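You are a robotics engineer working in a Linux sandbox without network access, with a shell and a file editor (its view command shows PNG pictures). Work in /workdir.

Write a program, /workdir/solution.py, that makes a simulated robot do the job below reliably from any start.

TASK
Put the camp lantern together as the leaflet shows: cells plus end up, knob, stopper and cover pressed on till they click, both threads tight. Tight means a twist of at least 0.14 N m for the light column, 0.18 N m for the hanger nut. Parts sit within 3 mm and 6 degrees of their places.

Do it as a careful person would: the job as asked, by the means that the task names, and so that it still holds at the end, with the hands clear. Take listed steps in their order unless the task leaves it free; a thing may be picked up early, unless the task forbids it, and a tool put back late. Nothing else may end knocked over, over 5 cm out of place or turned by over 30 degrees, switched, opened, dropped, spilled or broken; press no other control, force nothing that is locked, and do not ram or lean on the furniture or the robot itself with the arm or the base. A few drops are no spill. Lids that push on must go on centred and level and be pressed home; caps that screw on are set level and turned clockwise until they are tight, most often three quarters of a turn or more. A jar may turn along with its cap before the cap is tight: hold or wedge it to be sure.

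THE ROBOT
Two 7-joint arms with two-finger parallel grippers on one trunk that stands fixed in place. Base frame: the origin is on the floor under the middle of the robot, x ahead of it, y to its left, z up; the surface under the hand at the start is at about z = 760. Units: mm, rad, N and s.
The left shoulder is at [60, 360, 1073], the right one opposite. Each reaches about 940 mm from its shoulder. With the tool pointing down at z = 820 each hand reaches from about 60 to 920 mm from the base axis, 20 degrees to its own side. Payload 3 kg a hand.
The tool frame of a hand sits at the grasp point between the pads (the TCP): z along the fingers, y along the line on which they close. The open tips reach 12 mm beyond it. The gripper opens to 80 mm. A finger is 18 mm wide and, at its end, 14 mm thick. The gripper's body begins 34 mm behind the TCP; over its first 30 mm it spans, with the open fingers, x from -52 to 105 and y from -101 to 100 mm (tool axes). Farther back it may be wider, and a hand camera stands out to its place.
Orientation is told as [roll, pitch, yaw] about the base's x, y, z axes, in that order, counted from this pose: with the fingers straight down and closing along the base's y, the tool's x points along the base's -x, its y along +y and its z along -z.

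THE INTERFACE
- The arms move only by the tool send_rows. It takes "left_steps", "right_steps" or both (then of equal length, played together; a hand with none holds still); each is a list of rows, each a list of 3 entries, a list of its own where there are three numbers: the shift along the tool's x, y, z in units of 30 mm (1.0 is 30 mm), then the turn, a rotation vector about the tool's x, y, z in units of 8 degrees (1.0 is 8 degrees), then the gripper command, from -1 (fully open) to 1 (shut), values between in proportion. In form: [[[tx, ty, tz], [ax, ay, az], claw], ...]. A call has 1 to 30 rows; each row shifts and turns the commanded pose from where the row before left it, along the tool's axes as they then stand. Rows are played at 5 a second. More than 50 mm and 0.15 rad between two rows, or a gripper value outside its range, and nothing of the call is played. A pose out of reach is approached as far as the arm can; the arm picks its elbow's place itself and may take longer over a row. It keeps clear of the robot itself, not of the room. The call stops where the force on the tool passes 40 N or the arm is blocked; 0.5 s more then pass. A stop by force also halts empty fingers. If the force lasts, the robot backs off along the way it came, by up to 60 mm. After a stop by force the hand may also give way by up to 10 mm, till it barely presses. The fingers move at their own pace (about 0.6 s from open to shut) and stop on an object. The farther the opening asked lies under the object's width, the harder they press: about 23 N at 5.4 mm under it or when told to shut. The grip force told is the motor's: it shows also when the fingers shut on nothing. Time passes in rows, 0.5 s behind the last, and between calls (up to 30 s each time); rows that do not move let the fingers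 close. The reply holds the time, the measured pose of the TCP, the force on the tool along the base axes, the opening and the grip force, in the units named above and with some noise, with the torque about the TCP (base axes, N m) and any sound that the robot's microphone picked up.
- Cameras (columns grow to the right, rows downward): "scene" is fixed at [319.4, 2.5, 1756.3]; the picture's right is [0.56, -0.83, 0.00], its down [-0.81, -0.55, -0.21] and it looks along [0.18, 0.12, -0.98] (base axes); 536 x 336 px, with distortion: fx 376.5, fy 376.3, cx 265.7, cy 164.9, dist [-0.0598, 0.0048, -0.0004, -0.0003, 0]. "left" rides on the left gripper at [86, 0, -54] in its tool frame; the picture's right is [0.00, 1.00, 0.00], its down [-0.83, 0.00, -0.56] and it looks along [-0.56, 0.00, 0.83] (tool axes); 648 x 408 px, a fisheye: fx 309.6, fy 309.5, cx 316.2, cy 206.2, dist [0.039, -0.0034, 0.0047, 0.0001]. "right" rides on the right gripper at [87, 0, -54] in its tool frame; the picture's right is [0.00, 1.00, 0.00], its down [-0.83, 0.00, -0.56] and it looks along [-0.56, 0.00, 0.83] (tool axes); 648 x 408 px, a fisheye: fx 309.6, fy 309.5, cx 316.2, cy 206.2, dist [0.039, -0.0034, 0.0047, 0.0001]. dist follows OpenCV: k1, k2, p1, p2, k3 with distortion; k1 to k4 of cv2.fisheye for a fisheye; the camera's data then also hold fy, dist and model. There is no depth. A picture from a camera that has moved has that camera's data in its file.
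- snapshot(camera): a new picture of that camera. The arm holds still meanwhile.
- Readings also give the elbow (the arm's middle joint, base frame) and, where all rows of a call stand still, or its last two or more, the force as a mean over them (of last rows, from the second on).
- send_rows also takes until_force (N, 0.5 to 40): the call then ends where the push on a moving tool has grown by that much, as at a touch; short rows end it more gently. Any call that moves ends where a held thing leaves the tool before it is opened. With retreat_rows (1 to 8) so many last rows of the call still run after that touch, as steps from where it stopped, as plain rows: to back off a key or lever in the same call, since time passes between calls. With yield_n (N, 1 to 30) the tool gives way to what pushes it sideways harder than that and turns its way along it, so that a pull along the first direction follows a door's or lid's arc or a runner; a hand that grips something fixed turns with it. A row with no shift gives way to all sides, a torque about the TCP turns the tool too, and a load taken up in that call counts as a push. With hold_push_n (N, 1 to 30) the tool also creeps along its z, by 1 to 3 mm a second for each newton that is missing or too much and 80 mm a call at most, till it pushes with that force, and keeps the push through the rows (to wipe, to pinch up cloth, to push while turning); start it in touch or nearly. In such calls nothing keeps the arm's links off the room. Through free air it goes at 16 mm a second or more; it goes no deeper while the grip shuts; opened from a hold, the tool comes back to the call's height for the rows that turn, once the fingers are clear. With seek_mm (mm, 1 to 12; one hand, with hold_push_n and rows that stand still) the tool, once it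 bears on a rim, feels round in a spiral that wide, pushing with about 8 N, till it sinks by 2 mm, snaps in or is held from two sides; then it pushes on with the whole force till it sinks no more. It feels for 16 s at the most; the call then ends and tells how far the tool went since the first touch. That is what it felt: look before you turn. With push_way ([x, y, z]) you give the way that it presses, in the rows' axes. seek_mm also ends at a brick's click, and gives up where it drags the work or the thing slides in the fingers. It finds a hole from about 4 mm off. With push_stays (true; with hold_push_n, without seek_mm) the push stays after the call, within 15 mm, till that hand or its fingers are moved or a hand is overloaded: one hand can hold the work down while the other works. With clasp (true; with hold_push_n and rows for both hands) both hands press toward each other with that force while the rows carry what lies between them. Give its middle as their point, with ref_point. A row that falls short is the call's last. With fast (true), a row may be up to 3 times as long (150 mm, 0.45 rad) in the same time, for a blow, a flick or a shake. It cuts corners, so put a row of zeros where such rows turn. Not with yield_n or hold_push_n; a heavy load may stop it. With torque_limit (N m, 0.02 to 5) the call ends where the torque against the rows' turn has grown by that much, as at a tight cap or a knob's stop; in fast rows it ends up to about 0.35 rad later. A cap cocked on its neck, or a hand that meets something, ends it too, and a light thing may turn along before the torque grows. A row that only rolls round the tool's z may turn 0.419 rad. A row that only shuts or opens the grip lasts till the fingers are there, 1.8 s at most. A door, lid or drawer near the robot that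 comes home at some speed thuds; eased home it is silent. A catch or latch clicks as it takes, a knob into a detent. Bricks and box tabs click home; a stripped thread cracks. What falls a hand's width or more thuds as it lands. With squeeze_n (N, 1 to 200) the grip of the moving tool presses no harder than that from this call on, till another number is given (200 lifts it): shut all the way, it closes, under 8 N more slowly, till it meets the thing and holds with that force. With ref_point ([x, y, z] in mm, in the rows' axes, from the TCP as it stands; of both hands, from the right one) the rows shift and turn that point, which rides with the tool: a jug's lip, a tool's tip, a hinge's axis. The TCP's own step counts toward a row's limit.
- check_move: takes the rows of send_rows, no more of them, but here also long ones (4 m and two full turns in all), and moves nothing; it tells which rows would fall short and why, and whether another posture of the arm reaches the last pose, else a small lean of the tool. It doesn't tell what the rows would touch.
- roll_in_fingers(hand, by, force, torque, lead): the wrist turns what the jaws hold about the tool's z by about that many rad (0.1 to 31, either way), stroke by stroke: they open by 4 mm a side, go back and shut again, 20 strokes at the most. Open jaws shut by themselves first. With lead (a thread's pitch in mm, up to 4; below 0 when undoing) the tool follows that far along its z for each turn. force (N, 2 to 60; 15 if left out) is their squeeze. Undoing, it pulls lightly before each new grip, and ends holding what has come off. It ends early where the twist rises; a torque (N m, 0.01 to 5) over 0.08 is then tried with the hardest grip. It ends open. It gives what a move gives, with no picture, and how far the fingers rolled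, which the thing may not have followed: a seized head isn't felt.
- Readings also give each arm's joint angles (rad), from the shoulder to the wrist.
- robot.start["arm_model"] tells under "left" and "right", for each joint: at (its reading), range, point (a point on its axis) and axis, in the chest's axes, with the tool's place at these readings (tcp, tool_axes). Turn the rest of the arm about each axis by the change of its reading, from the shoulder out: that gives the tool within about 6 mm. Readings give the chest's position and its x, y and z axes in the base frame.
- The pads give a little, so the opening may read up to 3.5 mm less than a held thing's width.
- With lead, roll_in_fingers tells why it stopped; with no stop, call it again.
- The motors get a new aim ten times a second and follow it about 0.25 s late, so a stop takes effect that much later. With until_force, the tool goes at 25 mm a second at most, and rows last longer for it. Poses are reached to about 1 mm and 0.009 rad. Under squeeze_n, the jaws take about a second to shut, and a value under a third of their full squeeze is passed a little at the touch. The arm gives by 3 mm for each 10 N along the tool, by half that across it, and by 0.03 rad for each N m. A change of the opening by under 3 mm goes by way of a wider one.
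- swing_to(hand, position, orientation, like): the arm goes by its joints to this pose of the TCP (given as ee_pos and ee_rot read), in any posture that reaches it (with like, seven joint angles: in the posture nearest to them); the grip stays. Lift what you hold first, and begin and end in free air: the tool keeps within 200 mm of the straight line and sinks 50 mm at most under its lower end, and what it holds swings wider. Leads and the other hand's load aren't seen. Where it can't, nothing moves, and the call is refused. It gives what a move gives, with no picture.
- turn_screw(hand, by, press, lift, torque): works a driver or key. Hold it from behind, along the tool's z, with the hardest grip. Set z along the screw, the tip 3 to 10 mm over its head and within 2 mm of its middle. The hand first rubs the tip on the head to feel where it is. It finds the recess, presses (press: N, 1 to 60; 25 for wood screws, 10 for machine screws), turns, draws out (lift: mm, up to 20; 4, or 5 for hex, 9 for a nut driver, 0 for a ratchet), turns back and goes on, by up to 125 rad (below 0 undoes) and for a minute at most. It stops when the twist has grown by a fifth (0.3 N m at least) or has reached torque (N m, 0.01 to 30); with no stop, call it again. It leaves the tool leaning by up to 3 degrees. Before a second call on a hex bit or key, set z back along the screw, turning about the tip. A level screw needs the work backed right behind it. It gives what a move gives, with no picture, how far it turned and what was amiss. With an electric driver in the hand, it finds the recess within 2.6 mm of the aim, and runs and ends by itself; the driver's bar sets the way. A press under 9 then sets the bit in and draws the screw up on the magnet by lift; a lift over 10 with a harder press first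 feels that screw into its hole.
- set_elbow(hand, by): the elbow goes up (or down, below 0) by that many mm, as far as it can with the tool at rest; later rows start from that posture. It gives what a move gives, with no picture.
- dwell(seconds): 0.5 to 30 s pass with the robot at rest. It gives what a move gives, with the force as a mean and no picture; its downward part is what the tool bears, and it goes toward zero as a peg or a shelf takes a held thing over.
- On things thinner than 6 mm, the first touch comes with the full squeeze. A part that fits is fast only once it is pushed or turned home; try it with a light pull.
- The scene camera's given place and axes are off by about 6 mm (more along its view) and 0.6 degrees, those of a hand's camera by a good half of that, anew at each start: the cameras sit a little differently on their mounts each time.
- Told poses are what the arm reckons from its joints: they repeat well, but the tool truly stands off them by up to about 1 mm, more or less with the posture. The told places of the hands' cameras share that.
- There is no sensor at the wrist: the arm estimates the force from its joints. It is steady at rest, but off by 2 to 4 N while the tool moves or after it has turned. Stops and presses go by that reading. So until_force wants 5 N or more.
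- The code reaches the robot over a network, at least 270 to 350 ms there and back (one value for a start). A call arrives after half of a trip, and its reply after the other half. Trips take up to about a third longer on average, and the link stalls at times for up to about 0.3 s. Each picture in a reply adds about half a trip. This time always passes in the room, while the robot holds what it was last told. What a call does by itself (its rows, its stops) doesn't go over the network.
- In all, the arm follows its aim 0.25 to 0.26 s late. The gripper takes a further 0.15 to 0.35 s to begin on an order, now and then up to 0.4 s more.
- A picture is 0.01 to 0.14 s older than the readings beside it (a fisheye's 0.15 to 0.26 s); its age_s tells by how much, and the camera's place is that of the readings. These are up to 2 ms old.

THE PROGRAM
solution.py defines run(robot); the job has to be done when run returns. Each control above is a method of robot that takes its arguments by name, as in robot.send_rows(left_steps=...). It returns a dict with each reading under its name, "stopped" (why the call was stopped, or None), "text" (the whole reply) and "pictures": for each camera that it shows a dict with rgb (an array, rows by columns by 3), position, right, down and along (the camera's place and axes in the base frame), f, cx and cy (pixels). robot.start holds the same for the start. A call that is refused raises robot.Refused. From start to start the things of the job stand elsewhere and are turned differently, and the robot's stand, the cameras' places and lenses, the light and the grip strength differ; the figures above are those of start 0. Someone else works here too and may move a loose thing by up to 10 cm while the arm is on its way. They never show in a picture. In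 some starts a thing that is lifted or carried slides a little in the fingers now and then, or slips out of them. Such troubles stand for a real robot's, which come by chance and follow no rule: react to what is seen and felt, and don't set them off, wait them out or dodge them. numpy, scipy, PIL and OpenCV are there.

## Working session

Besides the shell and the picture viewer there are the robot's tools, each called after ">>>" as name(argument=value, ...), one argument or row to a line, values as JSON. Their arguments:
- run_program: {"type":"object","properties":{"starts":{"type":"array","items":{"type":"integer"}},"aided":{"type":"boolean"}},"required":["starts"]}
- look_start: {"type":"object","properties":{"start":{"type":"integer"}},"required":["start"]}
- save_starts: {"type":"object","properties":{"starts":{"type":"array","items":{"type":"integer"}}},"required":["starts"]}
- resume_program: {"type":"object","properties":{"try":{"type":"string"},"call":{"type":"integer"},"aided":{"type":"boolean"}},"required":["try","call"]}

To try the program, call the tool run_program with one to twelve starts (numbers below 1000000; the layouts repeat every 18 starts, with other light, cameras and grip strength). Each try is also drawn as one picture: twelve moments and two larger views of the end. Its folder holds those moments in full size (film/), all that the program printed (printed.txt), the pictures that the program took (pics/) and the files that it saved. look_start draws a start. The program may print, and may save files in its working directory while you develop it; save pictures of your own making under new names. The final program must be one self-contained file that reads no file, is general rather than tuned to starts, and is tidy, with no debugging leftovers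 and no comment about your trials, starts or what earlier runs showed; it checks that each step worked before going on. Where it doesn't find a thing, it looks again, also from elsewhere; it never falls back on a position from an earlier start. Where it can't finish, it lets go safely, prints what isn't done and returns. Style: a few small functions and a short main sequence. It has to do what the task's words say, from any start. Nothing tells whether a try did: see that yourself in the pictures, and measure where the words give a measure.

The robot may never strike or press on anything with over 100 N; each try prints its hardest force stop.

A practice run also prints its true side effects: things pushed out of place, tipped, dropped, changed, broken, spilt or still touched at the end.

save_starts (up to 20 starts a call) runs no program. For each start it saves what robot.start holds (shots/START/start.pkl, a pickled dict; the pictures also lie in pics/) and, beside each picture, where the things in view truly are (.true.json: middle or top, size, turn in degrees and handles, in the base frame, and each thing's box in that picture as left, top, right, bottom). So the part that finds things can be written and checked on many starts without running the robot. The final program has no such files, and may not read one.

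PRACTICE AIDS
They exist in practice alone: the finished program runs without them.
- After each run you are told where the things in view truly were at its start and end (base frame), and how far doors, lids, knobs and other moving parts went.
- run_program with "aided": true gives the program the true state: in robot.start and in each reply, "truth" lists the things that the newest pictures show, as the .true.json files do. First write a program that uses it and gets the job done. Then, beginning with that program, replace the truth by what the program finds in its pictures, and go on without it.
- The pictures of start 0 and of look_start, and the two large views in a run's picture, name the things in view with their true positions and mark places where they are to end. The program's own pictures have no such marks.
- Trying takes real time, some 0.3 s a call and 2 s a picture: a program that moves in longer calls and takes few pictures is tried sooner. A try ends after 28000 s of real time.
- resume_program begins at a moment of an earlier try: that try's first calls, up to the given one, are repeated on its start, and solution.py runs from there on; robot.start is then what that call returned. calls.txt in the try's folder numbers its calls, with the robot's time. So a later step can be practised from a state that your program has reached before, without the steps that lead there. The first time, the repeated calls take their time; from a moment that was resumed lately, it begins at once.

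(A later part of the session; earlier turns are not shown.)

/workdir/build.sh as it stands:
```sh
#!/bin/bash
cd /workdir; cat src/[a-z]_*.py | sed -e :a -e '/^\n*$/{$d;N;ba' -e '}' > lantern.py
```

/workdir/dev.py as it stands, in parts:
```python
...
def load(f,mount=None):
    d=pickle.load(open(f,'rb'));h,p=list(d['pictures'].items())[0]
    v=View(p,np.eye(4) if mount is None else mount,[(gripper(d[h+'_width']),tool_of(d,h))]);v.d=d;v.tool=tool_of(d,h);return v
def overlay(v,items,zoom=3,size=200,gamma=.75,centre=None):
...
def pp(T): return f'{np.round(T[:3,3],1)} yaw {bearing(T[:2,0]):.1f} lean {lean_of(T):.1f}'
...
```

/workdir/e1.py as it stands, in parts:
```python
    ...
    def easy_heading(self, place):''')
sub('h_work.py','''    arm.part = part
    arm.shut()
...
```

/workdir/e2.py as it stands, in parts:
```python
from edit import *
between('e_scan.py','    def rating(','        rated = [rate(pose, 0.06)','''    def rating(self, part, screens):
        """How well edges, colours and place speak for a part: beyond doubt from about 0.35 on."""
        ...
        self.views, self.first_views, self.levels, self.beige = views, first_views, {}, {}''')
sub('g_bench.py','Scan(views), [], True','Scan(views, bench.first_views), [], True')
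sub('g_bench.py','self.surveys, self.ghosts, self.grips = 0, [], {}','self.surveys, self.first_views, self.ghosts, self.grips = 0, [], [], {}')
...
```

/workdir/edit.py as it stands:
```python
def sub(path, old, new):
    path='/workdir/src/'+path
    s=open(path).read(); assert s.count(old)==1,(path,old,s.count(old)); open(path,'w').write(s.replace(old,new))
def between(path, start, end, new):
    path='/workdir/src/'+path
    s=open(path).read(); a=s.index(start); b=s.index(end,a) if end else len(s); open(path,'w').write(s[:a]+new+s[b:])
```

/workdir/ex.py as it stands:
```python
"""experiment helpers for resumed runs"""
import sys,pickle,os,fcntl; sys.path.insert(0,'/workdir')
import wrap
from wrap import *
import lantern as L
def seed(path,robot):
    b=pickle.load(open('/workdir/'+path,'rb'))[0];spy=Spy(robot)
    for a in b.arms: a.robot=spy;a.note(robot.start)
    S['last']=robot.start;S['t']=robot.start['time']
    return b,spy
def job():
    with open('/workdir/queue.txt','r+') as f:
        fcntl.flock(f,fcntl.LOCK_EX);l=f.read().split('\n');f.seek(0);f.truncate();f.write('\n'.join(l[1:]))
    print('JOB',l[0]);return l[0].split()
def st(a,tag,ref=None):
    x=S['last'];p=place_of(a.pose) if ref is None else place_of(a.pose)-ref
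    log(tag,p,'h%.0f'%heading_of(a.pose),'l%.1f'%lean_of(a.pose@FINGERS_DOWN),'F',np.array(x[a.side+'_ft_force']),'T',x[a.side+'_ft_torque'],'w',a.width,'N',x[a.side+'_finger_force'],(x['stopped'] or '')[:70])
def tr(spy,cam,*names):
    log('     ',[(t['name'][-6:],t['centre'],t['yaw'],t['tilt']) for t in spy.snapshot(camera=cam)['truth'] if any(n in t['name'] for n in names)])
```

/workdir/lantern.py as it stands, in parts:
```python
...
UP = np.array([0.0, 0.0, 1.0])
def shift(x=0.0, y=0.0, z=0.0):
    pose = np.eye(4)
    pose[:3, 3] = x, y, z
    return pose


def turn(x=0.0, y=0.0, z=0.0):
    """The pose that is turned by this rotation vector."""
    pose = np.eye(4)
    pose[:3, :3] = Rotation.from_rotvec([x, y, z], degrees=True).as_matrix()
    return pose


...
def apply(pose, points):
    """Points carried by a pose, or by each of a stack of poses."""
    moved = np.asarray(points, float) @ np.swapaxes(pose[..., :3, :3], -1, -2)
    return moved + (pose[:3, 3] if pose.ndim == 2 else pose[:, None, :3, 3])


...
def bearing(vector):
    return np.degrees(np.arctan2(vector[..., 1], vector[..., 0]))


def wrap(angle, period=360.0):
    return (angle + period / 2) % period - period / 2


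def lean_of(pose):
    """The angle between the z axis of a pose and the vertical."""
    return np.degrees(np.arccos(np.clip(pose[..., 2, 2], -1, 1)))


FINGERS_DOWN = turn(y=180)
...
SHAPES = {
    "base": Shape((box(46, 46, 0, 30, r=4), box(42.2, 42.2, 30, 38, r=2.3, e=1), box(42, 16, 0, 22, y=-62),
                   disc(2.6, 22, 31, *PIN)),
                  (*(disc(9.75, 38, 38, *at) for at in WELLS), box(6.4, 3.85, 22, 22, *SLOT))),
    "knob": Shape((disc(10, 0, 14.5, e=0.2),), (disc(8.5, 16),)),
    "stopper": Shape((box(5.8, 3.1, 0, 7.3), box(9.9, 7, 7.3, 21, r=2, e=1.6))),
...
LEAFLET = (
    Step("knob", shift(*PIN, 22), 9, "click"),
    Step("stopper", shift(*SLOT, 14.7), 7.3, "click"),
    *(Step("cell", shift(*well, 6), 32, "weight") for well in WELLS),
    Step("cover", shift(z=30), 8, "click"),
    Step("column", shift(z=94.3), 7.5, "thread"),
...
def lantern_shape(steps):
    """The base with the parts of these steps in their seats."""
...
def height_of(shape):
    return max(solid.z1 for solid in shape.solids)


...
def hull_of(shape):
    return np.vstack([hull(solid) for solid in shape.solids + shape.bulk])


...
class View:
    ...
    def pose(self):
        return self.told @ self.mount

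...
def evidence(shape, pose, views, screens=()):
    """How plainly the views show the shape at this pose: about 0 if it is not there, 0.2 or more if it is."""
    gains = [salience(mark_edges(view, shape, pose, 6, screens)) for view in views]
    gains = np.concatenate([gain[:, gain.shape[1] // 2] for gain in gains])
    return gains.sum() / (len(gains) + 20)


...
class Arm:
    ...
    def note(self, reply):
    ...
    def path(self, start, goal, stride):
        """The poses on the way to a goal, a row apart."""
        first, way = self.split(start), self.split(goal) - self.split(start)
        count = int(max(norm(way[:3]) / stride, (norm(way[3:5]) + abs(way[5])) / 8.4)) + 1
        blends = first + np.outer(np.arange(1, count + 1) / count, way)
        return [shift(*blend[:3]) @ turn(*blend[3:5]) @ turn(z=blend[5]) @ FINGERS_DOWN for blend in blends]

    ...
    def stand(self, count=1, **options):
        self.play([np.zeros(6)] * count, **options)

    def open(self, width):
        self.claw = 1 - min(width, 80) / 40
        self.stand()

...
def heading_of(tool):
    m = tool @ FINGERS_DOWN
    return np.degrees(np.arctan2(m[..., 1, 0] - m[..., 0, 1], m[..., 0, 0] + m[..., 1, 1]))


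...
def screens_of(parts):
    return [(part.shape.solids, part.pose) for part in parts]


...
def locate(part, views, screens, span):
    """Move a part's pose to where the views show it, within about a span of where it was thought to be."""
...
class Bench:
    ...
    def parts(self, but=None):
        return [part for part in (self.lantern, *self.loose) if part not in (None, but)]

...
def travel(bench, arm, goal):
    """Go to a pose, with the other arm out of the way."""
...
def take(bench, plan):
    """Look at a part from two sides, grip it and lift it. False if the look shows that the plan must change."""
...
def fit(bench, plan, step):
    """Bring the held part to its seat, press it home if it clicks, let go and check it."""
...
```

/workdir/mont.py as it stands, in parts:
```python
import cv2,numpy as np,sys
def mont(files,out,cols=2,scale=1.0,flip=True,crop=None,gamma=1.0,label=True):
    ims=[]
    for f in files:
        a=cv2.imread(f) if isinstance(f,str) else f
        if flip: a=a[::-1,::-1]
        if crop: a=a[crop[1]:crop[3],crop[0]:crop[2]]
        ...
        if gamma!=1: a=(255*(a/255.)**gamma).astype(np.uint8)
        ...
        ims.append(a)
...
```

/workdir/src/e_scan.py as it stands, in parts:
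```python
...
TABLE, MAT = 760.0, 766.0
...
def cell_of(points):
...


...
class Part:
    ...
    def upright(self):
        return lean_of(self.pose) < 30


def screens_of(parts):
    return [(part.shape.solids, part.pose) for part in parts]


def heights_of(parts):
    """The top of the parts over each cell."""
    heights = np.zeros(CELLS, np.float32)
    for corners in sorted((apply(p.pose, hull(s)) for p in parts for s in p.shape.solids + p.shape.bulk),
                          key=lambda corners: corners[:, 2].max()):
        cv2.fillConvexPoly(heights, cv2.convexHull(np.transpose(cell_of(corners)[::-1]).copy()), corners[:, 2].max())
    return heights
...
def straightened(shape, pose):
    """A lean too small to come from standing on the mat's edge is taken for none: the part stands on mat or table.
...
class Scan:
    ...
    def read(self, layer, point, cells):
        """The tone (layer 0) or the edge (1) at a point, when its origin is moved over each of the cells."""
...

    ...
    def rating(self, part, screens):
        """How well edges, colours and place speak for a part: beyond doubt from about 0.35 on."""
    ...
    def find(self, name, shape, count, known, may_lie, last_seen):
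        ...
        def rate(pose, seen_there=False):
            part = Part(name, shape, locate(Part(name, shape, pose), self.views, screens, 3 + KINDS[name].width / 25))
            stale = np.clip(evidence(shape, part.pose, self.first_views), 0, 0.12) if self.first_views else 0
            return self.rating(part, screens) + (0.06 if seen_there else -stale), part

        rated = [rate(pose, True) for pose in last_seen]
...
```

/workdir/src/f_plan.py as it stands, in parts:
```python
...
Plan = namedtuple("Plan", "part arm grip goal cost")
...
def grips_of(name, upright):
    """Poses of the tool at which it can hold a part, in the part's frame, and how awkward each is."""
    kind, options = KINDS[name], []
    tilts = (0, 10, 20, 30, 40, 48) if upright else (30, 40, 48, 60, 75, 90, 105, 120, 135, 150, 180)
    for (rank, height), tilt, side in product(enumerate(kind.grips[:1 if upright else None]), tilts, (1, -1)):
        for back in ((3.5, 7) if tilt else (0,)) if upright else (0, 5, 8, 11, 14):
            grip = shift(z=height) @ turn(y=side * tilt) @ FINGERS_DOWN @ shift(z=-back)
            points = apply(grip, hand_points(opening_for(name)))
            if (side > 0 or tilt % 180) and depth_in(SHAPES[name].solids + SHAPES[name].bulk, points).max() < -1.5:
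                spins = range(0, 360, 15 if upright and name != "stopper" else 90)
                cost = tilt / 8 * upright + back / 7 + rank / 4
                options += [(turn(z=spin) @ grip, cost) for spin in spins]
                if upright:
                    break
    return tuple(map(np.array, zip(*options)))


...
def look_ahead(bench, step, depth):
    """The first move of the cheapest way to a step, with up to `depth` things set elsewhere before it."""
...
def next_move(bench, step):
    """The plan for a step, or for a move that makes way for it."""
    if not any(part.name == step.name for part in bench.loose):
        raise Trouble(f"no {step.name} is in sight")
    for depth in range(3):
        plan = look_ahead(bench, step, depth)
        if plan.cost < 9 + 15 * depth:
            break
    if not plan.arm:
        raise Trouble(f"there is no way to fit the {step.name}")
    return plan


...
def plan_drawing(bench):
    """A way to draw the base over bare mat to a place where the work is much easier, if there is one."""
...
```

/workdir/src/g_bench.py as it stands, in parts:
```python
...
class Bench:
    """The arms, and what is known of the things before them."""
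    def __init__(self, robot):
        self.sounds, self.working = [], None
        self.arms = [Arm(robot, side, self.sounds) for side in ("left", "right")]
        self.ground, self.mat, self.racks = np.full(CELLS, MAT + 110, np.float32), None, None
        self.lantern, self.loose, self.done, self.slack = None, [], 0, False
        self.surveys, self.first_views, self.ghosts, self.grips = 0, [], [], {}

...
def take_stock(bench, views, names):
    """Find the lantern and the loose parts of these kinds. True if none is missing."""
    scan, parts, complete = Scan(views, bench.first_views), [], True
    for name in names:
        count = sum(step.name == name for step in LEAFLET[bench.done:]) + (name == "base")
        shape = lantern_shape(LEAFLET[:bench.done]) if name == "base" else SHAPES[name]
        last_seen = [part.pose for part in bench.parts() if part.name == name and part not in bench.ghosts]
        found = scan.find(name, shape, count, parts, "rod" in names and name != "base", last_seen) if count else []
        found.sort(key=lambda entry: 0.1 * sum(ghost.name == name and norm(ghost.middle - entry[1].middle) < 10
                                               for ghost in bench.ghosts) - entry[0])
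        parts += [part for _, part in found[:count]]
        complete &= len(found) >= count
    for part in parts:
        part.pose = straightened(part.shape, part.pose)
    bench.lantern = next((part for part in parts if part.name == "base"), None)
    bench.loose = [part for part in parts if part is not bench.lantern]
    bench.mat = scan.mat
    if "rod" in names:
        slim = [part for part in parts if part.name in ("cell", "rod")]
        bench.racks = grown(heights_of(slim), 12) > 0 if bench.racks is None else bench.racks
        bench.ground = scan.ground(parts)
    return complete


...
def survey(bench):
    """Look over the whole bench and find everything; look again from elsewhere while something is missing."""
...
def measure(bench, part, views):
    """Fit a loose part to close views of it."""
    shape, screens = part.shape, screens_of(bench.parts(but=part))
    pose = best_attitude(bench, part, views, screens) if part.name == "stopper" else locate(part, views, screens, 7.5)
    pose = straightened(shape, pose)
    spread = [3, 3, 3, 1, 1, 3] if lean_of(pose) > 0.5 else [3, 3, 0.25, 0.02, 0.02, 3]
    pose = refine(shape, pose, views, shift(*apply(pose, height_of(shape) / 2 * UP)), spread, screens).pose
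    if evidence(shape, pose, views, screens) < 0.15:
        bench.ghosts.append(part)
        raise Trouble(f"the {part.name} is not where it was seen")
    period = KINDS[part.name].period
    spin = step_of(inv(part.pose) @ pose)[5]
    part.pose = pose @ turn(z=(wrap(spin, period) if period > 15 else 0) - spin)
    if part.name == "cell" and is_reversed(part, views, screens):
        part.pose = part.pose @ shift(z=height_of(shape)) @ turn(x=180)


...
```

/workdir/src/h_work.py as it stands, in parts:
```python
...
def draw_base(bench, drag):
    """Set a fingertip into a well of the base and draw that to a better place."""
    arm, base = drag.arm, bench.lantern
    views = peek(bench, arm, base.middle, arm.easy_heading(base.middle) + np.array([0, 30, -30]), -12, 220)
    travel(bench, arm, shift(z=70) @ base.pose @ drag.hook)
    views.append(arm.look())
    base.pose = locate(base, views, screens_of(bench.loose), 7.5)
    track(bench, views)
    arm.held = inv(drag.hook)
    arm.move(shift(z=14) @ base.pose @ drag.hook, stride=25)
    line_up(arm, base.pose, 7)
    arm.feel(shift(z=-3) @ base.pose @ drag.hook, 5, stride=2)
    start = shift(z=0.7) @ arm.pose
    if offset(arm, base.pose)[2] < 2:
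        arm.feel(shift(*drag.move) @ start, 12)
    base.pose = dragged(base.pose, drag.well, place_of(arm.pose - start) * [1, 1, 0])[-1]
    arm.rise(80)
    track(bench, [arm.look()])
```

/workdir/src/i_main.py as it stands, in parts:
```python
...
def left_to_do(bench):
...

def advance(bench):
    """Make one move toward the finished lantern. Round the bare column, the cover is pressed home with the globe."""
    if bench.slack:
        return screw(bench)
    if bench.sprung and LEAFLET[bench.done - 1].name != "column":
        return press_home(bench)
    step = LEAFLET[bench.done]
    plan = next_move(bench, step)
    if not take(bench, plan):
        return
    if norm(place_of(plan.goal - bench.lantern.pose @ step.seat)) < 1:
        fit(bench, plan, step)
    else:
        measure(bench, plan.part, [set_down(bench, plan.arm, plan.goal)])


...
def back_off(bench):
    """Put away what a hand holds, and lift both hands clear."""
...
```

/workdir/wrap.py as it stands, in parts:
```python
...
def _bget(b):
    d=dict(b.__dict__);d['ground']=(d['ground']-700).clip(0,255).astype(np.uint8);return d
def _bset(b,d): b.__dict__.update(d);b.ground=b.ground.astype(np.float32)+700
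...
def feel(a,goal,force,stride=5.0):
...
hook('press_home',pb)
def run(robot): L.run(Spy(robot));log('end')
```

```bash
cd /workdir; cat > e3.py <<'EOF'
from edit import *
sub('e_scan.py','''            stale = np.clip(evidence(shape, part.pose, self.first_views), 0, 0.12) if self.first_views else 0
            return self.rating(part, screens) + (0.06 if seen_there else -stale), part
''','''            rating = self.rating(part, screens)
            if self.first_views and rating < 0.35 and not seen_there:
                rating -= np.clip(evidence(shape, part.pose, self.first_views), 0, 0.12)
            return rating + 0.06 * seen_there, part
''')
sub('e_scan.py','''        return lean_of(self.pose) < 30
''','''        return lean_of(self.pose) < 30

    def turn_over(self):
        """Swap the ends."""
        self.pose = self.pose @ shift(z=height_of(self.shape)) @ turn(x=180)

    def bed(self, mat):
        """If the part has fallen and seems to lie about on the mat or the table, let it rest right there."""
        points = apply(self.pose, hull_of(self.shape))
        rise = (np.where(mat[cell_of(points)], MAT, TABLE) - points[:, 2]).max()
        if not self.upright and rise > -3:
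            self.pose = shift(z=rise) @ self.pose
''')
sub('g_bench.py','''        part.pose = straightened(part.shape, part.pose)
    bench.lantern''','''        part.pose = straightened(part.shape, part.pose)
        part.bed(scan.mat)
    bench.lantern''')
sub('g_bench.py','''        part.pose = part.pose @ shift(z=height_of(shape)) @ turn(x=180)
''','''        part.turn_over()
    part.bed(bench.mat)
''')
sub('f_plan.py','''    for depth in range(3):
        plan = look_ahead(bench, step, depth)
''','''    for rod in [part for part in bench.loose if part.name == step.name == "rod" and not part.upright]:
        cost = look_ahead(bench, step, 1).cost
        rod.turn_over()
        if look_ahead(bench, step, 1).cost > cost:
            rod.turn_over()
    for depth in range(3):
        plan = look_ahead(bench, step, depth)
''')
sub('f_plan.py','''"""The plan for a step, or for a move that makes way for it."""''','''"""The plan for a step, or for a move that makes way for it. Of a fallen rod, the handier end is taken for the top."""''')
sub('h_work.py','arm.feel(shift(*drag.move) @ start, 12)','arm.feel(shift(*drag.move) @ start, 18)')
sub('h_work.py','''    arm, base = drag.arm, bench.lantern
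''','''    arm, base = drag.arm, bench.lantern
    bench.drags += 1
''')
sub('g_bench.py','self.surveys, self.first_views, self.ghosts, self.grips = 0, [], [], {}','self.surveys, self.drags, self.first_views, self.ghosts, self.grips = 0, 0, [], [], {}')
sub('i_main.py','''    step = LEAFLET[bench.done]
    plan = next_move''','''    if bench.done == 0 and bench.drags < 4 and (drag := plan_drawing(bench)).arm:
        return draw_base(bench, drag)
    step = LEAFLET[bench.done]
    plan = next_move''')
between('i_main.py','def run(robot):',None,'''def work(bench):
    """Go on till all is done. After any trouble, clear the hands and look everything over anew."""
    troubles, known = [], False
    for _ in range(4 * len(LEAFLET)):
        try:
            if not known:
                survey(bench)
                known = True
            advance(bench)
        except Trouble as trouble:
            print(f"Trouble: {trouble}.")
            troubles, known = troubles + [(bench.done, str(trouble))], False
            back_off(bench)
            if len(troubles) > 11 or troubles.count(troubles[-1]) > 3:
                return
        if not left_to_do(bench):
            return


def run(robot):
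    bench = Bench(robot)
    work(bench)
    back_off(bench)
    print("Not done: " + ", ".join(left_to_do(bench)) if left_to_do(bench) else "The lantern is put together.")
''')
EOF
python e3.py && ./build.sh && python t16.py 2>&1 | grep -v cand
python - <<'EOF'
import re
s=open('/workdir/ex.py').read()
s=s.replace("    for a in b.arms: a.robot=spy;a.note(robot.start)\n","""    for a in b.arms:
        a.robot=spy;a.note(robot.start);a.__dict__.setdefault('posture',list(a.joints))
    for k,v in dict(first_views=[],drags=0).items(): b.__dict__.setdefault(k,v)
    for p in b.loose: p.shape=SHAPES[p.name]
    b.lantern.shape=lantern_shape(LEAFLET[:b.done])
""")
open('/workdir/ex.py','w').write(s)
s=open('/workdir/wrap.py').read()
s=s.replace("d=dict(b.__dict__);d['ground']","d=dict(b.__dict__);d['first_views']=[];d['ground']")
open('/workdir/wrap.py','w').write(s)
EOF
grep -n "=== step\|Trouble\|hold rod" runs/035_start53/printed.txt | sed -n 1,60p | cut -c1-150
```

```text
True 31s
   base [713.7 -47.8 770.9] yaw 80.3 lean 0.0 [713.7  -47.84 864.75]
   roof [ 675.2 -306.2  766. ] yaw 9.2 lean 0.0 [ 675.23 -306.21  778.5 ]
   nut [ 552.7 -244.7  770.1] yaw -6.0 lean 0.0 [ 552.72 -244.69  777.61]
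   rod [ 573.  -317.2  770.9] yaw 72.6 lean 88.0 [ 585.7  -276.7   772.34]
   true [ 585.7  -276.7   772.53] 0.27 ev 0.20 [array([159., 149., 131.], dtype=float32), array([222., 216., 199.], dtype=float32), array([165., 152., 127.], dtype=float32)]
   plan rod right [ 675.8 -173.2  766. ] yaw 45.0 lean 0.0 14.325511017884299 40.01097087408684 48.00000000000002 2s
True 32s
   base [714.7 -49.  766. ] yaw -9.4 lean 0.0 [714.74 -48.95 859.9 ]
   roof [ 675.6 -308.8  766. ] yaw 9.3 lean 0.0 [ 675.61 -308.77  778.5 ]
   nut [ 553.3 -245.9  766. ] yaw 1.4 lean 0.0 [ 553.31 -245.87  773.5 ]
   rod [ 601.2 -240.3  770.9] yaw -110.5 lean 89.8 [ 586.32 -280.08  771.04]
   true [ 586.32 -280.08  766.7 ] 0.23 ev 0.17 [array([136., 124., 102.], dtype=float32), array([123., 111.,  87.], dtype=float32), array([151., 137., 114.], dtype=float32)]
there is no way to fit the rod 5s
True 27s
   base [714.6 -49.4 766. ] yaw 80.3 lean 0.0 [714.56 -49.42 859.9 ]
   roof [ 676.  -309.2  766. ] yaw 9.2 lean 0.0 [ 675.99 -309.25  778.5 ]
   nut [ 553.1 -245.8  766. ] yaw -0.1 lean 0.0 [ 553.13 -245.76  773.5 ]
   rod [ 599.1 -238.7  775.7] yaw 72.2 lean 93.3 [ 586.14 -279.1   773.28]
   true [ 586.14 -279.1   769.47] 0.25 ev 0.19 [array([149., 139., 123.], dtype=float32), array([181., 172., 159.], dtype=float32), array([147., 133., 109.], dtype=float32)]
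   plan rod right [ 579.8 -134.2  766. ] yaw 0.0 lean 0.0 14.362438997418568 38.69842305833533 48.00000000000002 2s
22:[35 96s] === step 0 knob: knob [ 445.  -137.3  766. ] y0.0 l0.0 left tilt 0 -> [612.2  63.4 788. ] y-22.1 l0.0 cost 1.9 (0s)
40:[62 166s] === step 1 stopper: globe [450.9 -28.5 766. ] y0.0 l0.0 left tilt 0 -> [587.2 252.8 766. ] y0.0 l0.0 cost 7.1 (0s)
46:[80 197s] === step 1 stopper: stopper [441.   44.6 766. ] y132.8 l0.0 left tilt 0 -> [628.8  22.3 780.7] y112.9 l0.0 cost 3.1 (0s)
104:Trouble: the stopper does not go in.
123:[229 402s] === step 1 stopper: stopper [444.   48.5 766. ] y134.0 l0.0 right tilt 0 -> [629.3  22.8 780.7] y113.0 l0.0 cost 3.6 (0s)
137:[255 475s] === step 2 cell: cell [666.2 329.5 766. ] y-4.0 l0.0 left tilt 0 -> [706.1  56.6 773.4] y-142.4 l0.0 cost 0.7 (0s)
149:[277 518s] === step 3 cell: cell [691.8 183.3 766. ] y0.0 l0.0 left tilt 0 -> [689.5  94.9 771.5] y22.5 l0.0 cost 0.0 (0s)
161:[301 557s] === step 4 cell: cell [691.8 259.6 766. ] y-1.0 l0.0 left tilt 0 -> [650.5  78.7 772. ] y-52.4 l0.0 cost 0.0 (0s)
173:[325 596s] === step 5 cell: cell [691.4 221.1 766. ] y-0.0 l0.0 left tilt 0 -> [666.6  40.  771.5] y-142.4 l0.0 cost 0.6 (0s)
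185:[349 638s] === step 6 cover: cover [493.6 352.4 766. ] y52.0 l0.0 left tilt 0 -> [678.2  67.2 795.7] y22.6 l0.1 cost 0.0 (0s)
199:[375 680s] === step 7 column: column [513.7  43.4 766. ] y0.0 l0.0 left tilt 0 -> [678.1  67.2 860.2] y-142.7 l0.1 cost 0.0 (0s)
224:[492 897s] === step 8 globe: globe [586.  252.2 766. ] y0.0 l0.0 left tilt 0 -> [676.   72.  854.7] y12.8 l0.0 cost 0.7 (0s)
237:[516 938s] === step 9 rod: rod [692.1 -82.6 766. ] y0.0 l0.0 left tilt 0 -> [715.7  46.8 841.6] y-92.4 l0.0 cost 3.3 (0s)
240:[527 958s]   hold rod tip moved [-1.3  0.1  0.1] turn [-0. -1. -0.] sup 0.88 w 9.1 
243:[530 966s]   hold rod tip moved [-0.2 -0.4 -0.1] turn [ 0.2 -0.2  0. ] sup 0.89 w 9.1 
247:[536 972s]   hold rod tip moved [-0.6  0.5 -0.3] turn [-0.2 -0.5 -0. ] sup 0.82 w 9.1 
253:[545 984s] === step 10 rod: rod [ 692.1 -120.6  766. ] y0.0 l0.0 left tilt 10 -> [701.2 111.4 841.8] y-47.3 l0.0 cost 3.9 (0s)
256:[556 1009s]   hold rod tip moved [-1.7 -0.2  0.5] turn [ 0.1 -1.3 -0. ] sup 0.89 w 9.1 
259:[559 1016s]   hold rod tip moved [ 0.  -0.2  0.1] turn [ 0.1 -0.  -0. ] sup 0.85 w 9.1 
263:[565 1023s]   hold rod tip moved [ 0.2 -0.1  0. ] turn [ 0.1  0.1 -0. ] sup 0.83 w 9.1 
269:[576 1037s] === step 11 rod: rod [ 692.2 -196.7  766. ] y0.0 l0.0 right tilt 0 -> [636.8  97.  841.9] y-122.5 l0.0 cost 2.3 (0s)
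272:[588 1066s]   hold rod tip moved [-0.7  0.4 -0.6] turn [-0.  -0.5 -0. ] sup 0.89 w 9.3 
275:[591 1073s]   hold rod tip moved [-0.1  0.3  0.2] turn [-0.  -0.1 -0. ] sup 0.87 w 9.3 
279:[597 1080s]   hold rod tip moved [-0.9  0.2 -0.4] turn [ 0.  -0.6 -0. ] sup 0.87 w 9.1 
289:[622 1107s]   hold rod tip moved [-0.3 -0.  -0.1] turn [ 0.1 -0.3 -0. ] sup 0.87 w 9.1 
299:[644 1132s]   hold rod tip moved [-0.5 -0.5  0.2] turn [ 0.2 -0.4  0. ] sup 0.88 w 9.1 
309:[666 1158s]   hold rod tip moved [ 0.5  0.1 -0.1] turn [ 0.   0.3 -0. ] sup 0.90 w 9.1 
319:[687 1182s]   hold rod tip moved [0.6 0.  0. ] turn [ 0.   0.4 -0. ] sup 0.90 w 9.1 
323:Trouble: the rod does not go in.
324:[698 1199s]   hold rod tip moved [ 2.1 -0.6  0.4] turn [0.1 1.5 0. ] sup 0.94 w 9.1 
332:[724 1247s] === step 11 rod: rod [ 442.  -201.2  766. ] y0.1 l0.0 left tilt 0 -> [636.5  97.1 842. ] y-32.5 l0.0 cost 1.2 (0s)
335:[735 1294s]   hold rod tip moved [-1.4  0.1  0.6] turn [-0.1 -1.  -0. ] sup 0.95 w 9.1 
338:[738 1301s]   hold rod tip moved [ 0.2  0.4 -0.1] turn [-0.1  0.1 -0. ] sup 0.91 w 9.1 
344:[748 1314s] === step 12 rod: rod [ 691.5 -158.4  766. ] y0.0 l0.0 right tilt 0 -> [651.3  32.7 841.5] y57.6 l0.0 cost 1.5 (0s)
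347:[760 1342s]   hold rod tip moved [-0.1  0.2 -0.5] turn [-0. -0.  0.] sup 0.83 w 9.1 
350:[763 1349s]   hold rod tip moved [-1.  -0.2 -0.2] turn [ 0.1 -0.7  0. ] sup 0.83 w 9.1 
356:[772 1362s] === step 13 roof: roof [ 587.5 -173.9  766. ] y-0.0 l0.0 right tilt 0 -> [676.5  71.8 921.3] y102.5 l0.0 cost 1.6 (0s)
368:[796 1401s] === step 14 nut: nut [ 512.4 -256.4  766. ] y-1.1 l0.0 right tilt 0 -> [677.3  71.5 946.4] y132.3 l0.0 cost 2.0 (0s)
403:Trouble: the nut is not tight.
421:Trouble: the lantern is not where it was seen.
425:Trouble: the lantern is not where it was seen.
429:Trouble: the lantern is not where it was seen.
433:Trouble: the lantern is not where it was seen.
437:Trouble: the lantern is not where it was seen.
```

```bash
cd /workdir; python - <<'EOF'
from edit import *
sub('f_plan.py','(0, 5, 8, 11, 14)','(0, 5, 8, 11, 13, 15)')
EOF
./build.sh; cat > solution.py <<'EOF'
import sys; sys.path.insert(0,'/workdir')
from ex import *
def run(robot):
    b,spy=seed('runs/035_start53/d0591_hold_rod.pkl',robot)
    a=b.arms[1];a.claw=1;step=LEAFLET[b.done]
    a.rise(110)
    R=inv(b.lantern.pose@step.seat)@a.pose@a.held
    L.fit(b,Plan(a.part,a,inv(a.held),b.lantern.pose@step.seat@turn(z=bearing(R[:2,0])),0),step)
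    plan=L.next_move(b,LEAFLET[b.done]);L.take(b,plan);a=plan.arm
    L.travel(b,a,shift(560,-60,960)@turn(z=heading_of(a.pose))@turn(x=8)@FINGERS_DOWN)
    lost,a.part=a.part,None;lost.pose=a.pose@a.held;a.open(40);a.stand(8)
    tr(spy,a.side,'rod')
    L.back_off(b);L.work(b);L.back_off(b);print(left_to_do(b))
EOF
```

```text
(no output)
```

>>> resume_program(
  try="035_start53",
  call=595,
  aided=true,
)

```text
start 53: the program ran to its end; ended at 2120 s after 400 calls; force stops 0; side effects: none; picture: runs/051_start53/film.png
truly, at the start (base frame, mm): lantern base middle [664.0, 61.0, 785.0], turned -67.0 degrees; purple cell middle [667.0, 330.0, 799.0], turned 90.0 degrees; purple cell middle [692.0, 259.0, 799.0], turned -90.0 degrees; purple cell middle [692.0, 221.0, 799.0], turned -90.0 degrees; purple cell middle [692.0, 183.0, 799.0], turned -90.0 degrees; frosted globe middle [451.0, -29.0, 803.0], turned 115.0 degrees; guard rod middle [692.0, -83.0, 808.0], turned -90.0 degrees; guard rod middle [692.0, -121.0, 808.0], turned -90.0 degrees; guard rod middle [692.0, -159.0, 808.0], turned -90.0 degrees; guard rod middle [692.0, -197.0, 808.0], turned -90.0 degrees; lantern roof middle [587.0, -175.0, 778.0], turned -90.0 degrees; dimmer knob middle [445.0, -138.0, 774.0], turned -170.0 degrees; port stopper middle [441.0, 44.0, 776.0], turned 132.0 degrees; battery cover middle [494.0, 352.0, 802.0], turned 142.0 degrees; light column middle [514.0, 43.0, 813.0], turned -33.0 degrees; hanger nut middle [512.0, -257.0, 783.0], turned -40.0 degrees
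truly, at the end (base frame, mm): lantern base middle [661.0, 68.0, 785.0], turned -77.0 degrees; frosted globe middle [676.0, 71.0, 891.0], turned 127.0 degrees; guard rod middle [716.0, 46.0, 885.0], turned 177.0 degrees; guard rod middle [702.0, 111.0, 885.0], turned -138.0 degrees; guard rod middle [562.0, -111.0, 780.0], turned -132.0 degrees; guard rod middle [637.0, 96.0, 885.0], turned 148.0 degrees; lantern roof middle [587.0, -175.0, 778.0], turned -90.0 degrees; dimmer knob middle [610.0, 79.0, 796.0], turned 158.0 degrees; port stopper middle [620.0, 36.0, 792.0], turned 102.0 degrees; battery cover middle [676.0, 71.0, 832.0], turned 103.0 degrees; light column middle [676.0, 71.0, 907.0], turned 175.0 degrees; hanger nut middle [512.0, -257.0, 783.0], turned -40.0 degrees
truly, parts that move: calliper slide slides from 0 (shut) to 100 (open) mm: -0 at the start, -0 to -0 on the way, -0 at the end; kitchen scale tare button slides from 0 (shut) to 2 (open) mm: -0 at the start, -0 to -0 on the way, -0 at the end
l0.0 0.50
       rod [488.3 201.1 771. ] y90.7 l90.0 0.32
Trouble: there is no way to fit the rod.
[157 1445s] stock True 25s cpu
       base [676.1  72.  766. ] y-77.3 l0.0 0.49
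       roof [ 587.5 -174.5  766. ] y0.0 l0.0 0.49
       nut [ 512.7 -256.4  766. ] y-3.3 l0.0 0.47
       rod [ 380.8 -114.4  760. ] y4.2 l0.0 0.36
[157 1445s] === step 12 rod: rod [ 380.8 -114.4  760. ] y4.2 l0.0 right tilt 0 -> [651.2  32.6 842. ] y-107.3 l0.0 cost 1.5 (0s)
Trouble: the rod is not where it was seen.
[193 1535s] stock False 35s cpu
       base [675.8  72.2 766. ] y-77.4 l0.0 0.45
       roof [ 587.3 -173.9  766. ] y0.2 l0.0 0.50
       nut [ 512.4 -256.6  766. ] y-2.4 l0.0 0.51
[218 1608s] stock False 53s cpu
       base [676.1  72.1 766. ] y-77.4 l0.0 0.47
       roof [ 587.3 -174.1  766. ] y0.1 l0.0 0.51
       nut [ 512.5 -256.5  766. ] y-2.4 l0.0 0.51
[243 1680s] stock False 67s cpu
       base [676.1  72.1 766. ] y-77.4 l0.0 0.48
       roof [ 587.2 -174.2  766. ] y0.1 l0.0 0.52
       nut [ 512.5 -256.5  766. ] y-4.5 l0.0 0.50
Trouble: no rod is in sight.
[272 1761s] stock True 21s cpu
       base [676.2  72.  766. ] y-77.3 l0.0 0.49
       roof [ 587.4 -174.5  766. ] y0.1 l0.0 0.49
       nut [ 512.6 -256.4  766. ] y-4.5 l0.0 0.46
       rod [ 380.3 -110.5  753.5] y5.0 l0.0 0.35
[272 1761s] === step 12 rod: rod [ 380.3 -110.5  753.5] y5.0 l0.0 right tilt 0 -> [651.3  32.6 842. ] y57.7 l0.0 cost 0.9 (0s)
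Trouble: the rod is not where it was seen.
[307 1843s] stock False 31s cpu
       base [675.8  72.1 766. ] y-77.5 l0.0 0.44
       roof [ 587.5 -173.8  766. ] y0.1 l0.0 0.50
       nut [ 512.5 -256.4  766. ] y-6.4 l0.0 0.48
[332 1916s] stock False 51s cpu
       base [676.   72.1 766. ] y-77.4 l0.0 0.47
       roof [ 587.2 -174.   766. ] y0.1 l0.0 0.51
       nut [ 512.4 -256.4  766. ] y-6.4 l0.0 0.51
[357 1988s] stock False 79s cpu
       base [676.1  72.1 766. ] y-77.4 l0.0 0.48
       roof [ 587.2 -174.1  766. ] y0.0 l0.0 0.52
       nut [ 512.5 -256.5  766. ] y-10.5 l0.0 0.51
Trouble: no rod is in sight.
[386 2068s] stock True 26s cpu
       base [676.2  72.  766. ] y-77.3 l0.0 0.48
       roof [ 587.2 -174.4  766. ] y0.0 l0.0 0.49
       nut [ 512.5 -256.4  766. ] y-12.5 l0.0 0.47
       rod [ 381.1 -111.9  760. ] y2.3 l0.0 0.37
[386 2068s] === step 12 rod: rod [ 381.1 -111.9  760. ] y2.3 l0.0 right tilt 0 -> [651.2  32.6 842. ] y57.7 l0.0 cost 0.9 (0s)
Trouble: the rod is not where it was seen.
['put in the rod', 'put in the roof', 'put in the nut']
```

```bash
cd /workdir; head -50 runs/051_start53/printed.txt | cut -c1-200; ls runs/051_start53/*.pkl | head -30 | xargs -n1 basename | tr '\n' ' '
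```

```text
[4 1083s]   hold rod tip moved [ 1.   0.2 -0.5] turn [-0.   0.7 -0. ] sup 0.91 w 9.1 | err [1.1 0.9 1.3] yaw 148.0 tilt 1
[4 1083s]   track [676.3  72.1 767.4] y-77.3 l0.0 moved [-0.3 -0.3  0.2 -0.  -0.   0. ] sup 0.77 | err [-0.3  0.6  1.4] yaw -77.0 tilt 0
[6 1090s]   feel 9 free short [ 1.1 -0.  -0.3] F [0.  0.1 0.5]
[8 1091s]   hold rod tip moved [ 0.1  0.1 -0. ] turn [ 0.   0.1 -0. ] sup 0.86 w 9.1 | err [1.1 1.1 1.8] yaw 148.0 tilt 0
[8 1091s]   track [676.6  72.3 767.4] y-77.2 l0.0 moved [-0.1  0.3 -0.  -0.   0.   0.1] sup 0.70 | err [0.  0.7 1.4] yaw -77.0 tilt 0
[9 1094s]   lined [-0.1  0.2 15.3]
[10 1096s]   feel 5 free short [ 0.1 -0.5  1.5] F [1.3 1.5 2.5]
[16 1103s]   track [676.8  72.1 767.4] y-77.3 l0.0 moved [ 0.2  0.1  0.  -0.  -0.  -0.1] sup 0.69 | err [0.2 0.6 1.4] yaw -77.0 tilt 0
[16 1103s]   inspect rod height 0.4 ev 0.32 sup 0.86 | err [0.4 1.  1.3] yaw 148.0 tilt 0
[16 1103s] === step 12 rod: rod [ 691.9 -158.6  766. ] y0.0 l0.0 right tilt 0 -> [651.8  32.6 843.4] y57.7 l0.0 cost 0.9 (0s)
[22 1114s]   measure rod [ 692.4 -158.3  766. ] y0.0 l0.0 moved [ 0.5  0.2  0.  -0.  -0.   0. ] ev 0.28 | err [0.4 0.7 0.5] yaw -90.0 tilt 0
[25 1119s]   feel 9 free short [-0.9  0.5  0.1] F [-0.2  0.6  1.2]
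[29 1127s]    HEARD thud
[31 1129s]       [('rd rod', [702.0, 111.0, 885.0], -138.0, 0), ('rd rod', [562.0, -111.0, 780.0], -132.0, 77), ('rd rod', [637.0, 96.0, 885.0], 148.0, 0)]
[60 1181s] stock True 37s cpu
       base [675.9  72.2 766. ] y-77.4 l0.0 0.45
       roof [ 587.5 -173.9  766. ] y0.1 l0.0 0.50
       nut [ 512.5 -256.6  766. ] y-5.2 l0.0 0.49
       rod [ 562.8 -151.   770.8] y90.3 l85.4 0.28
[60 1181s] === step 12 rod: rod [ 562.8 -151.   770.8] y90.3 l85.4 right tilt 48 -> [650.9  32.8 842. ] y72.6 l0.0 cost 3.7 (1s)
Trouble: the rod is not where it was seen.
[99 1283s] stock True 33s cpu
       base [676.3  72.  766. ] y-77.4 l0.0 0.49
       roof [ 587.2 -174.2  766. ] y-0.0 l0.0 0.51
       nut [ 512.4 -256.4  766. ] y-5.2 l0.0 0.49
       rod [485.8 117.9 772.1] y-90.4 l90.8 0.21
Trouble: there is no way to fit the rod.
[128 1363s] stock True 37s cpu
       base [676.1  72.  766. ] y-77.4 l0.0 0.48
       roof [ 587.1 -174.5  766. ] y-0.1 l0.0 0.53
       nut [ 512.5 -256.7  766. ] y-5.2 l0.0 0.50
       rod [488.3 201.1 771. ] y90.7 l90.0 0.32
Trouble: there is no way to fit the rod.
[157 1445s] stock True 25s cpu
       base [676.1  72.  766. ] y-77.3 l0.0 0.49
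       roof [ 587.5 -174.5  766. ] y0.0 l0.0 0.49
       nut [ 512.7 -256.4  766. ] y-3.3 l0.0 0.47
       rod [ 380.8 -114.4  760. ] y4.2 l0.0 0.36
[157 1445s] === step 12 rod: rod [ 380.8 -114.4  760. ] y4.2 l0.0 right tilt 0 -> [651.2  32.6 842. ] y-107.3 l0.0 cost 1.5 (0s)
Trouble: the rod is not where it was seen.
[193 1535s] stock False 35s cpu
       base [675.8  72.2 766. ] y-77.4 l0.0 0.45
       roof [ 587.3 -173.9  766. ] y0.2 l0.0 0.50
       nut [ 512.4 -256.6  766. ] y-2.4 l0.0 0.51
[218 1608s] stock False 53s cpu
       base [676.1  72.1 766. ] y-77.4 l0.0 0.47
       roof [ 587.3 -174.1  766. ] y0.1 l0.0 0.51
       nut [ 512.5 -256.5  766. ] y-2.4 l0.0 0.51
[243 1680s] stock False 67s cpu
       base [676.1  72.1 766. ] y-77.4 l0.0 0.48
d0004_hold_rod.pkl d0004_track.pkl d0008_hold_rod.pkl d0008_track.pkl d0016_inspect.pkl d0016_plan.pkl d0016_track.pkl d0022_measure_rod.pkl d0060_plan.pkl d0060_stock.pkl d0070_measure_rod.pkl d0099_stock.pkl d0128_stock.pkl d0157_plan.pkl d0157_stock.pkl d0164_measure_rod.pkl d0193_stock.pkl d0218_stock.pkl d0243_stock.pkl d0272_plan.pkl d0272_stock.pkl d0278_measure_rod.pkl d0307_stock.pkl d0332_stock.pkl d0357_stock.pkl d0386_plan.pkl d0386_stock.pkl d0392_measure_rod.pkl 
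```

View /workdir/runs/051_start53/film.png

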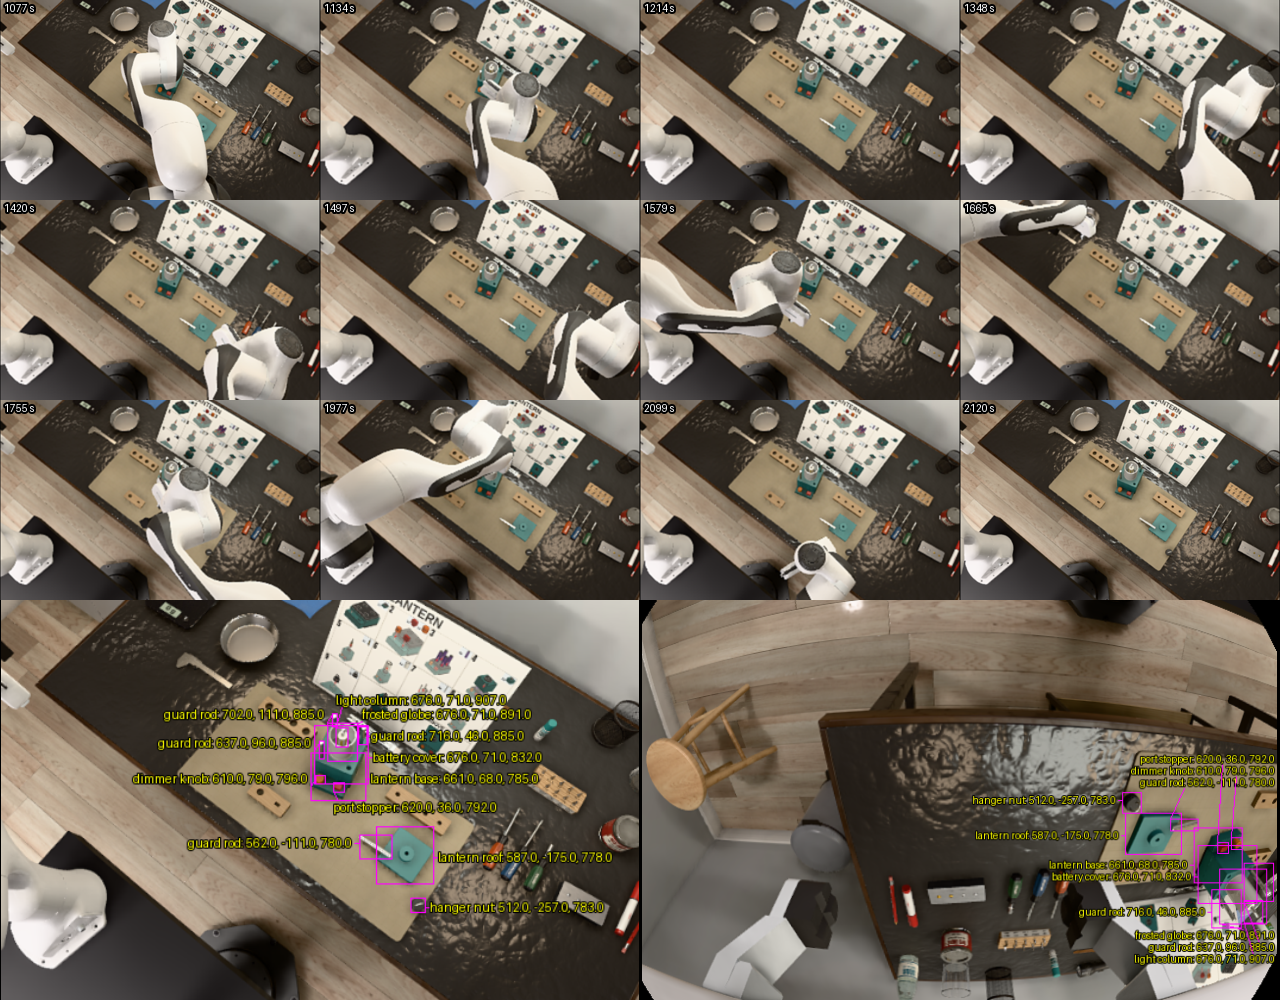

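```bash
cd /workdir; for d in runs/028_* runs/029_* runs/051_*; do echo $d $(stat -c %y $d/solution.py | cut -c12-19) $(stat -c %y $d/printed.txt | cut -c12-19) $(tail -1 $d/calls.txt); done; ls -l --time-style=full-iso runs/051_start53/d0004_track.pkl | cut -c30-70
cat > t17.py <<'EOF'
from dev import *
import wrap
wrap.log=lambda *a:None
b,p,vs=pickle.load(open('runs/051_start53/d0070_measure_rod.pkl','rb'))
sc=screens_of(b.parts(but=p));ims=[]
print(pp(p.pose),p.middle)
q=locate(p,vs,sc,7.5);print(pp(q),apply(q,42.5*UP),evidence(p.shape,q,vs,sc))
for v in vs: ims.append(overlay(v,[(p.shape,q)],zoom=3,size=170))
T=shift(562,-111,780)@turn(z=-90)@turn(y=77)@shift(z=-42.5);p.pose=T
q=locate(p,vs,sc,3);print(pp(q),apply(q,42.5*UP),evidence(p.shape,q,vs,sc),[evidence(p.shape,q,[v],sc) for v in vs])
for v in vs: ims.append(overlay(v,[(p.shape,q)],zoom=3,size=170))
mont(ims,'v/a.png',3)
EOF
python t17.py
```

```text
runs/028_start18 07:17:37 07:19:32 38 69.7 s send_rows
runs/028_start19 07:17:37 07:19:34 38 68.0 s send_rows
runs/028_start20 07:16:43 07:18:48 38 71.4 s send_rows
runs/028_start21 07:17:39 07:19:35 38 68.4 s send_rows
runs/028_start22 07:16:39 07:18:46 38 71.6 s send_rows
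runs/028_start23 07:15:49 07:17:55 38 65.9 s send_rows
runs/028_start24 07:15:49 07:17:47 38 63.3 s send_rows
runs/028_start25 07:15:49 07:17:55 38 69.9 s send_rows
runs/028_start26 07:15:48 07:17:53 38 68.2 s send_rows
runs/028_start27 07:17:30 07:19:26 38 67.9 s send_rows
runs/028_start28 07:16:42 07:18:50 38 69.2 s send_rows
runs/028_start29 07:16:43 07:18:44 38 65.2 s send_rows
runs/029_start30 07:21:43 07:23:22 45 82.0 s send_rows
runs/029_start31 07:21:44 07:23:25 45 85.4 s send_rows
runs/029_start32 07:21:43 07:23:22 45 82.6 s send_rows
runs/029_start33 07:21:45 07:23:27 45 87.2 s send_rows
runs/029_start34 07:22:29 07:23:55 45 84.7 s send_rows
runs/029_start35 07:22:28 07:23:53 45 82.6 s send_rows
runs/051_start53 18:43:31 19:17:45 995 2119.8 s send_rows
679 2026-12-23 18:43:46.656379967 +0000 r
[ 562.8 -151.   770.8] yaw 90.3 lean 85.4 [ 562.6 -108.6  774.2]
[ 560.8 -152.1  781.7] yaw -29.9 lean 97.0 [ 561.4 -110.   776.5] 0.14312327
[562.7 -68.1 771.4] yaw -90.0 lean 77.3 [ 562.1 -109.5  780.7] 0.15865326 [np.float32(0.1252226), np.float32(0.19569464), np.float32(0.10600393)]
```

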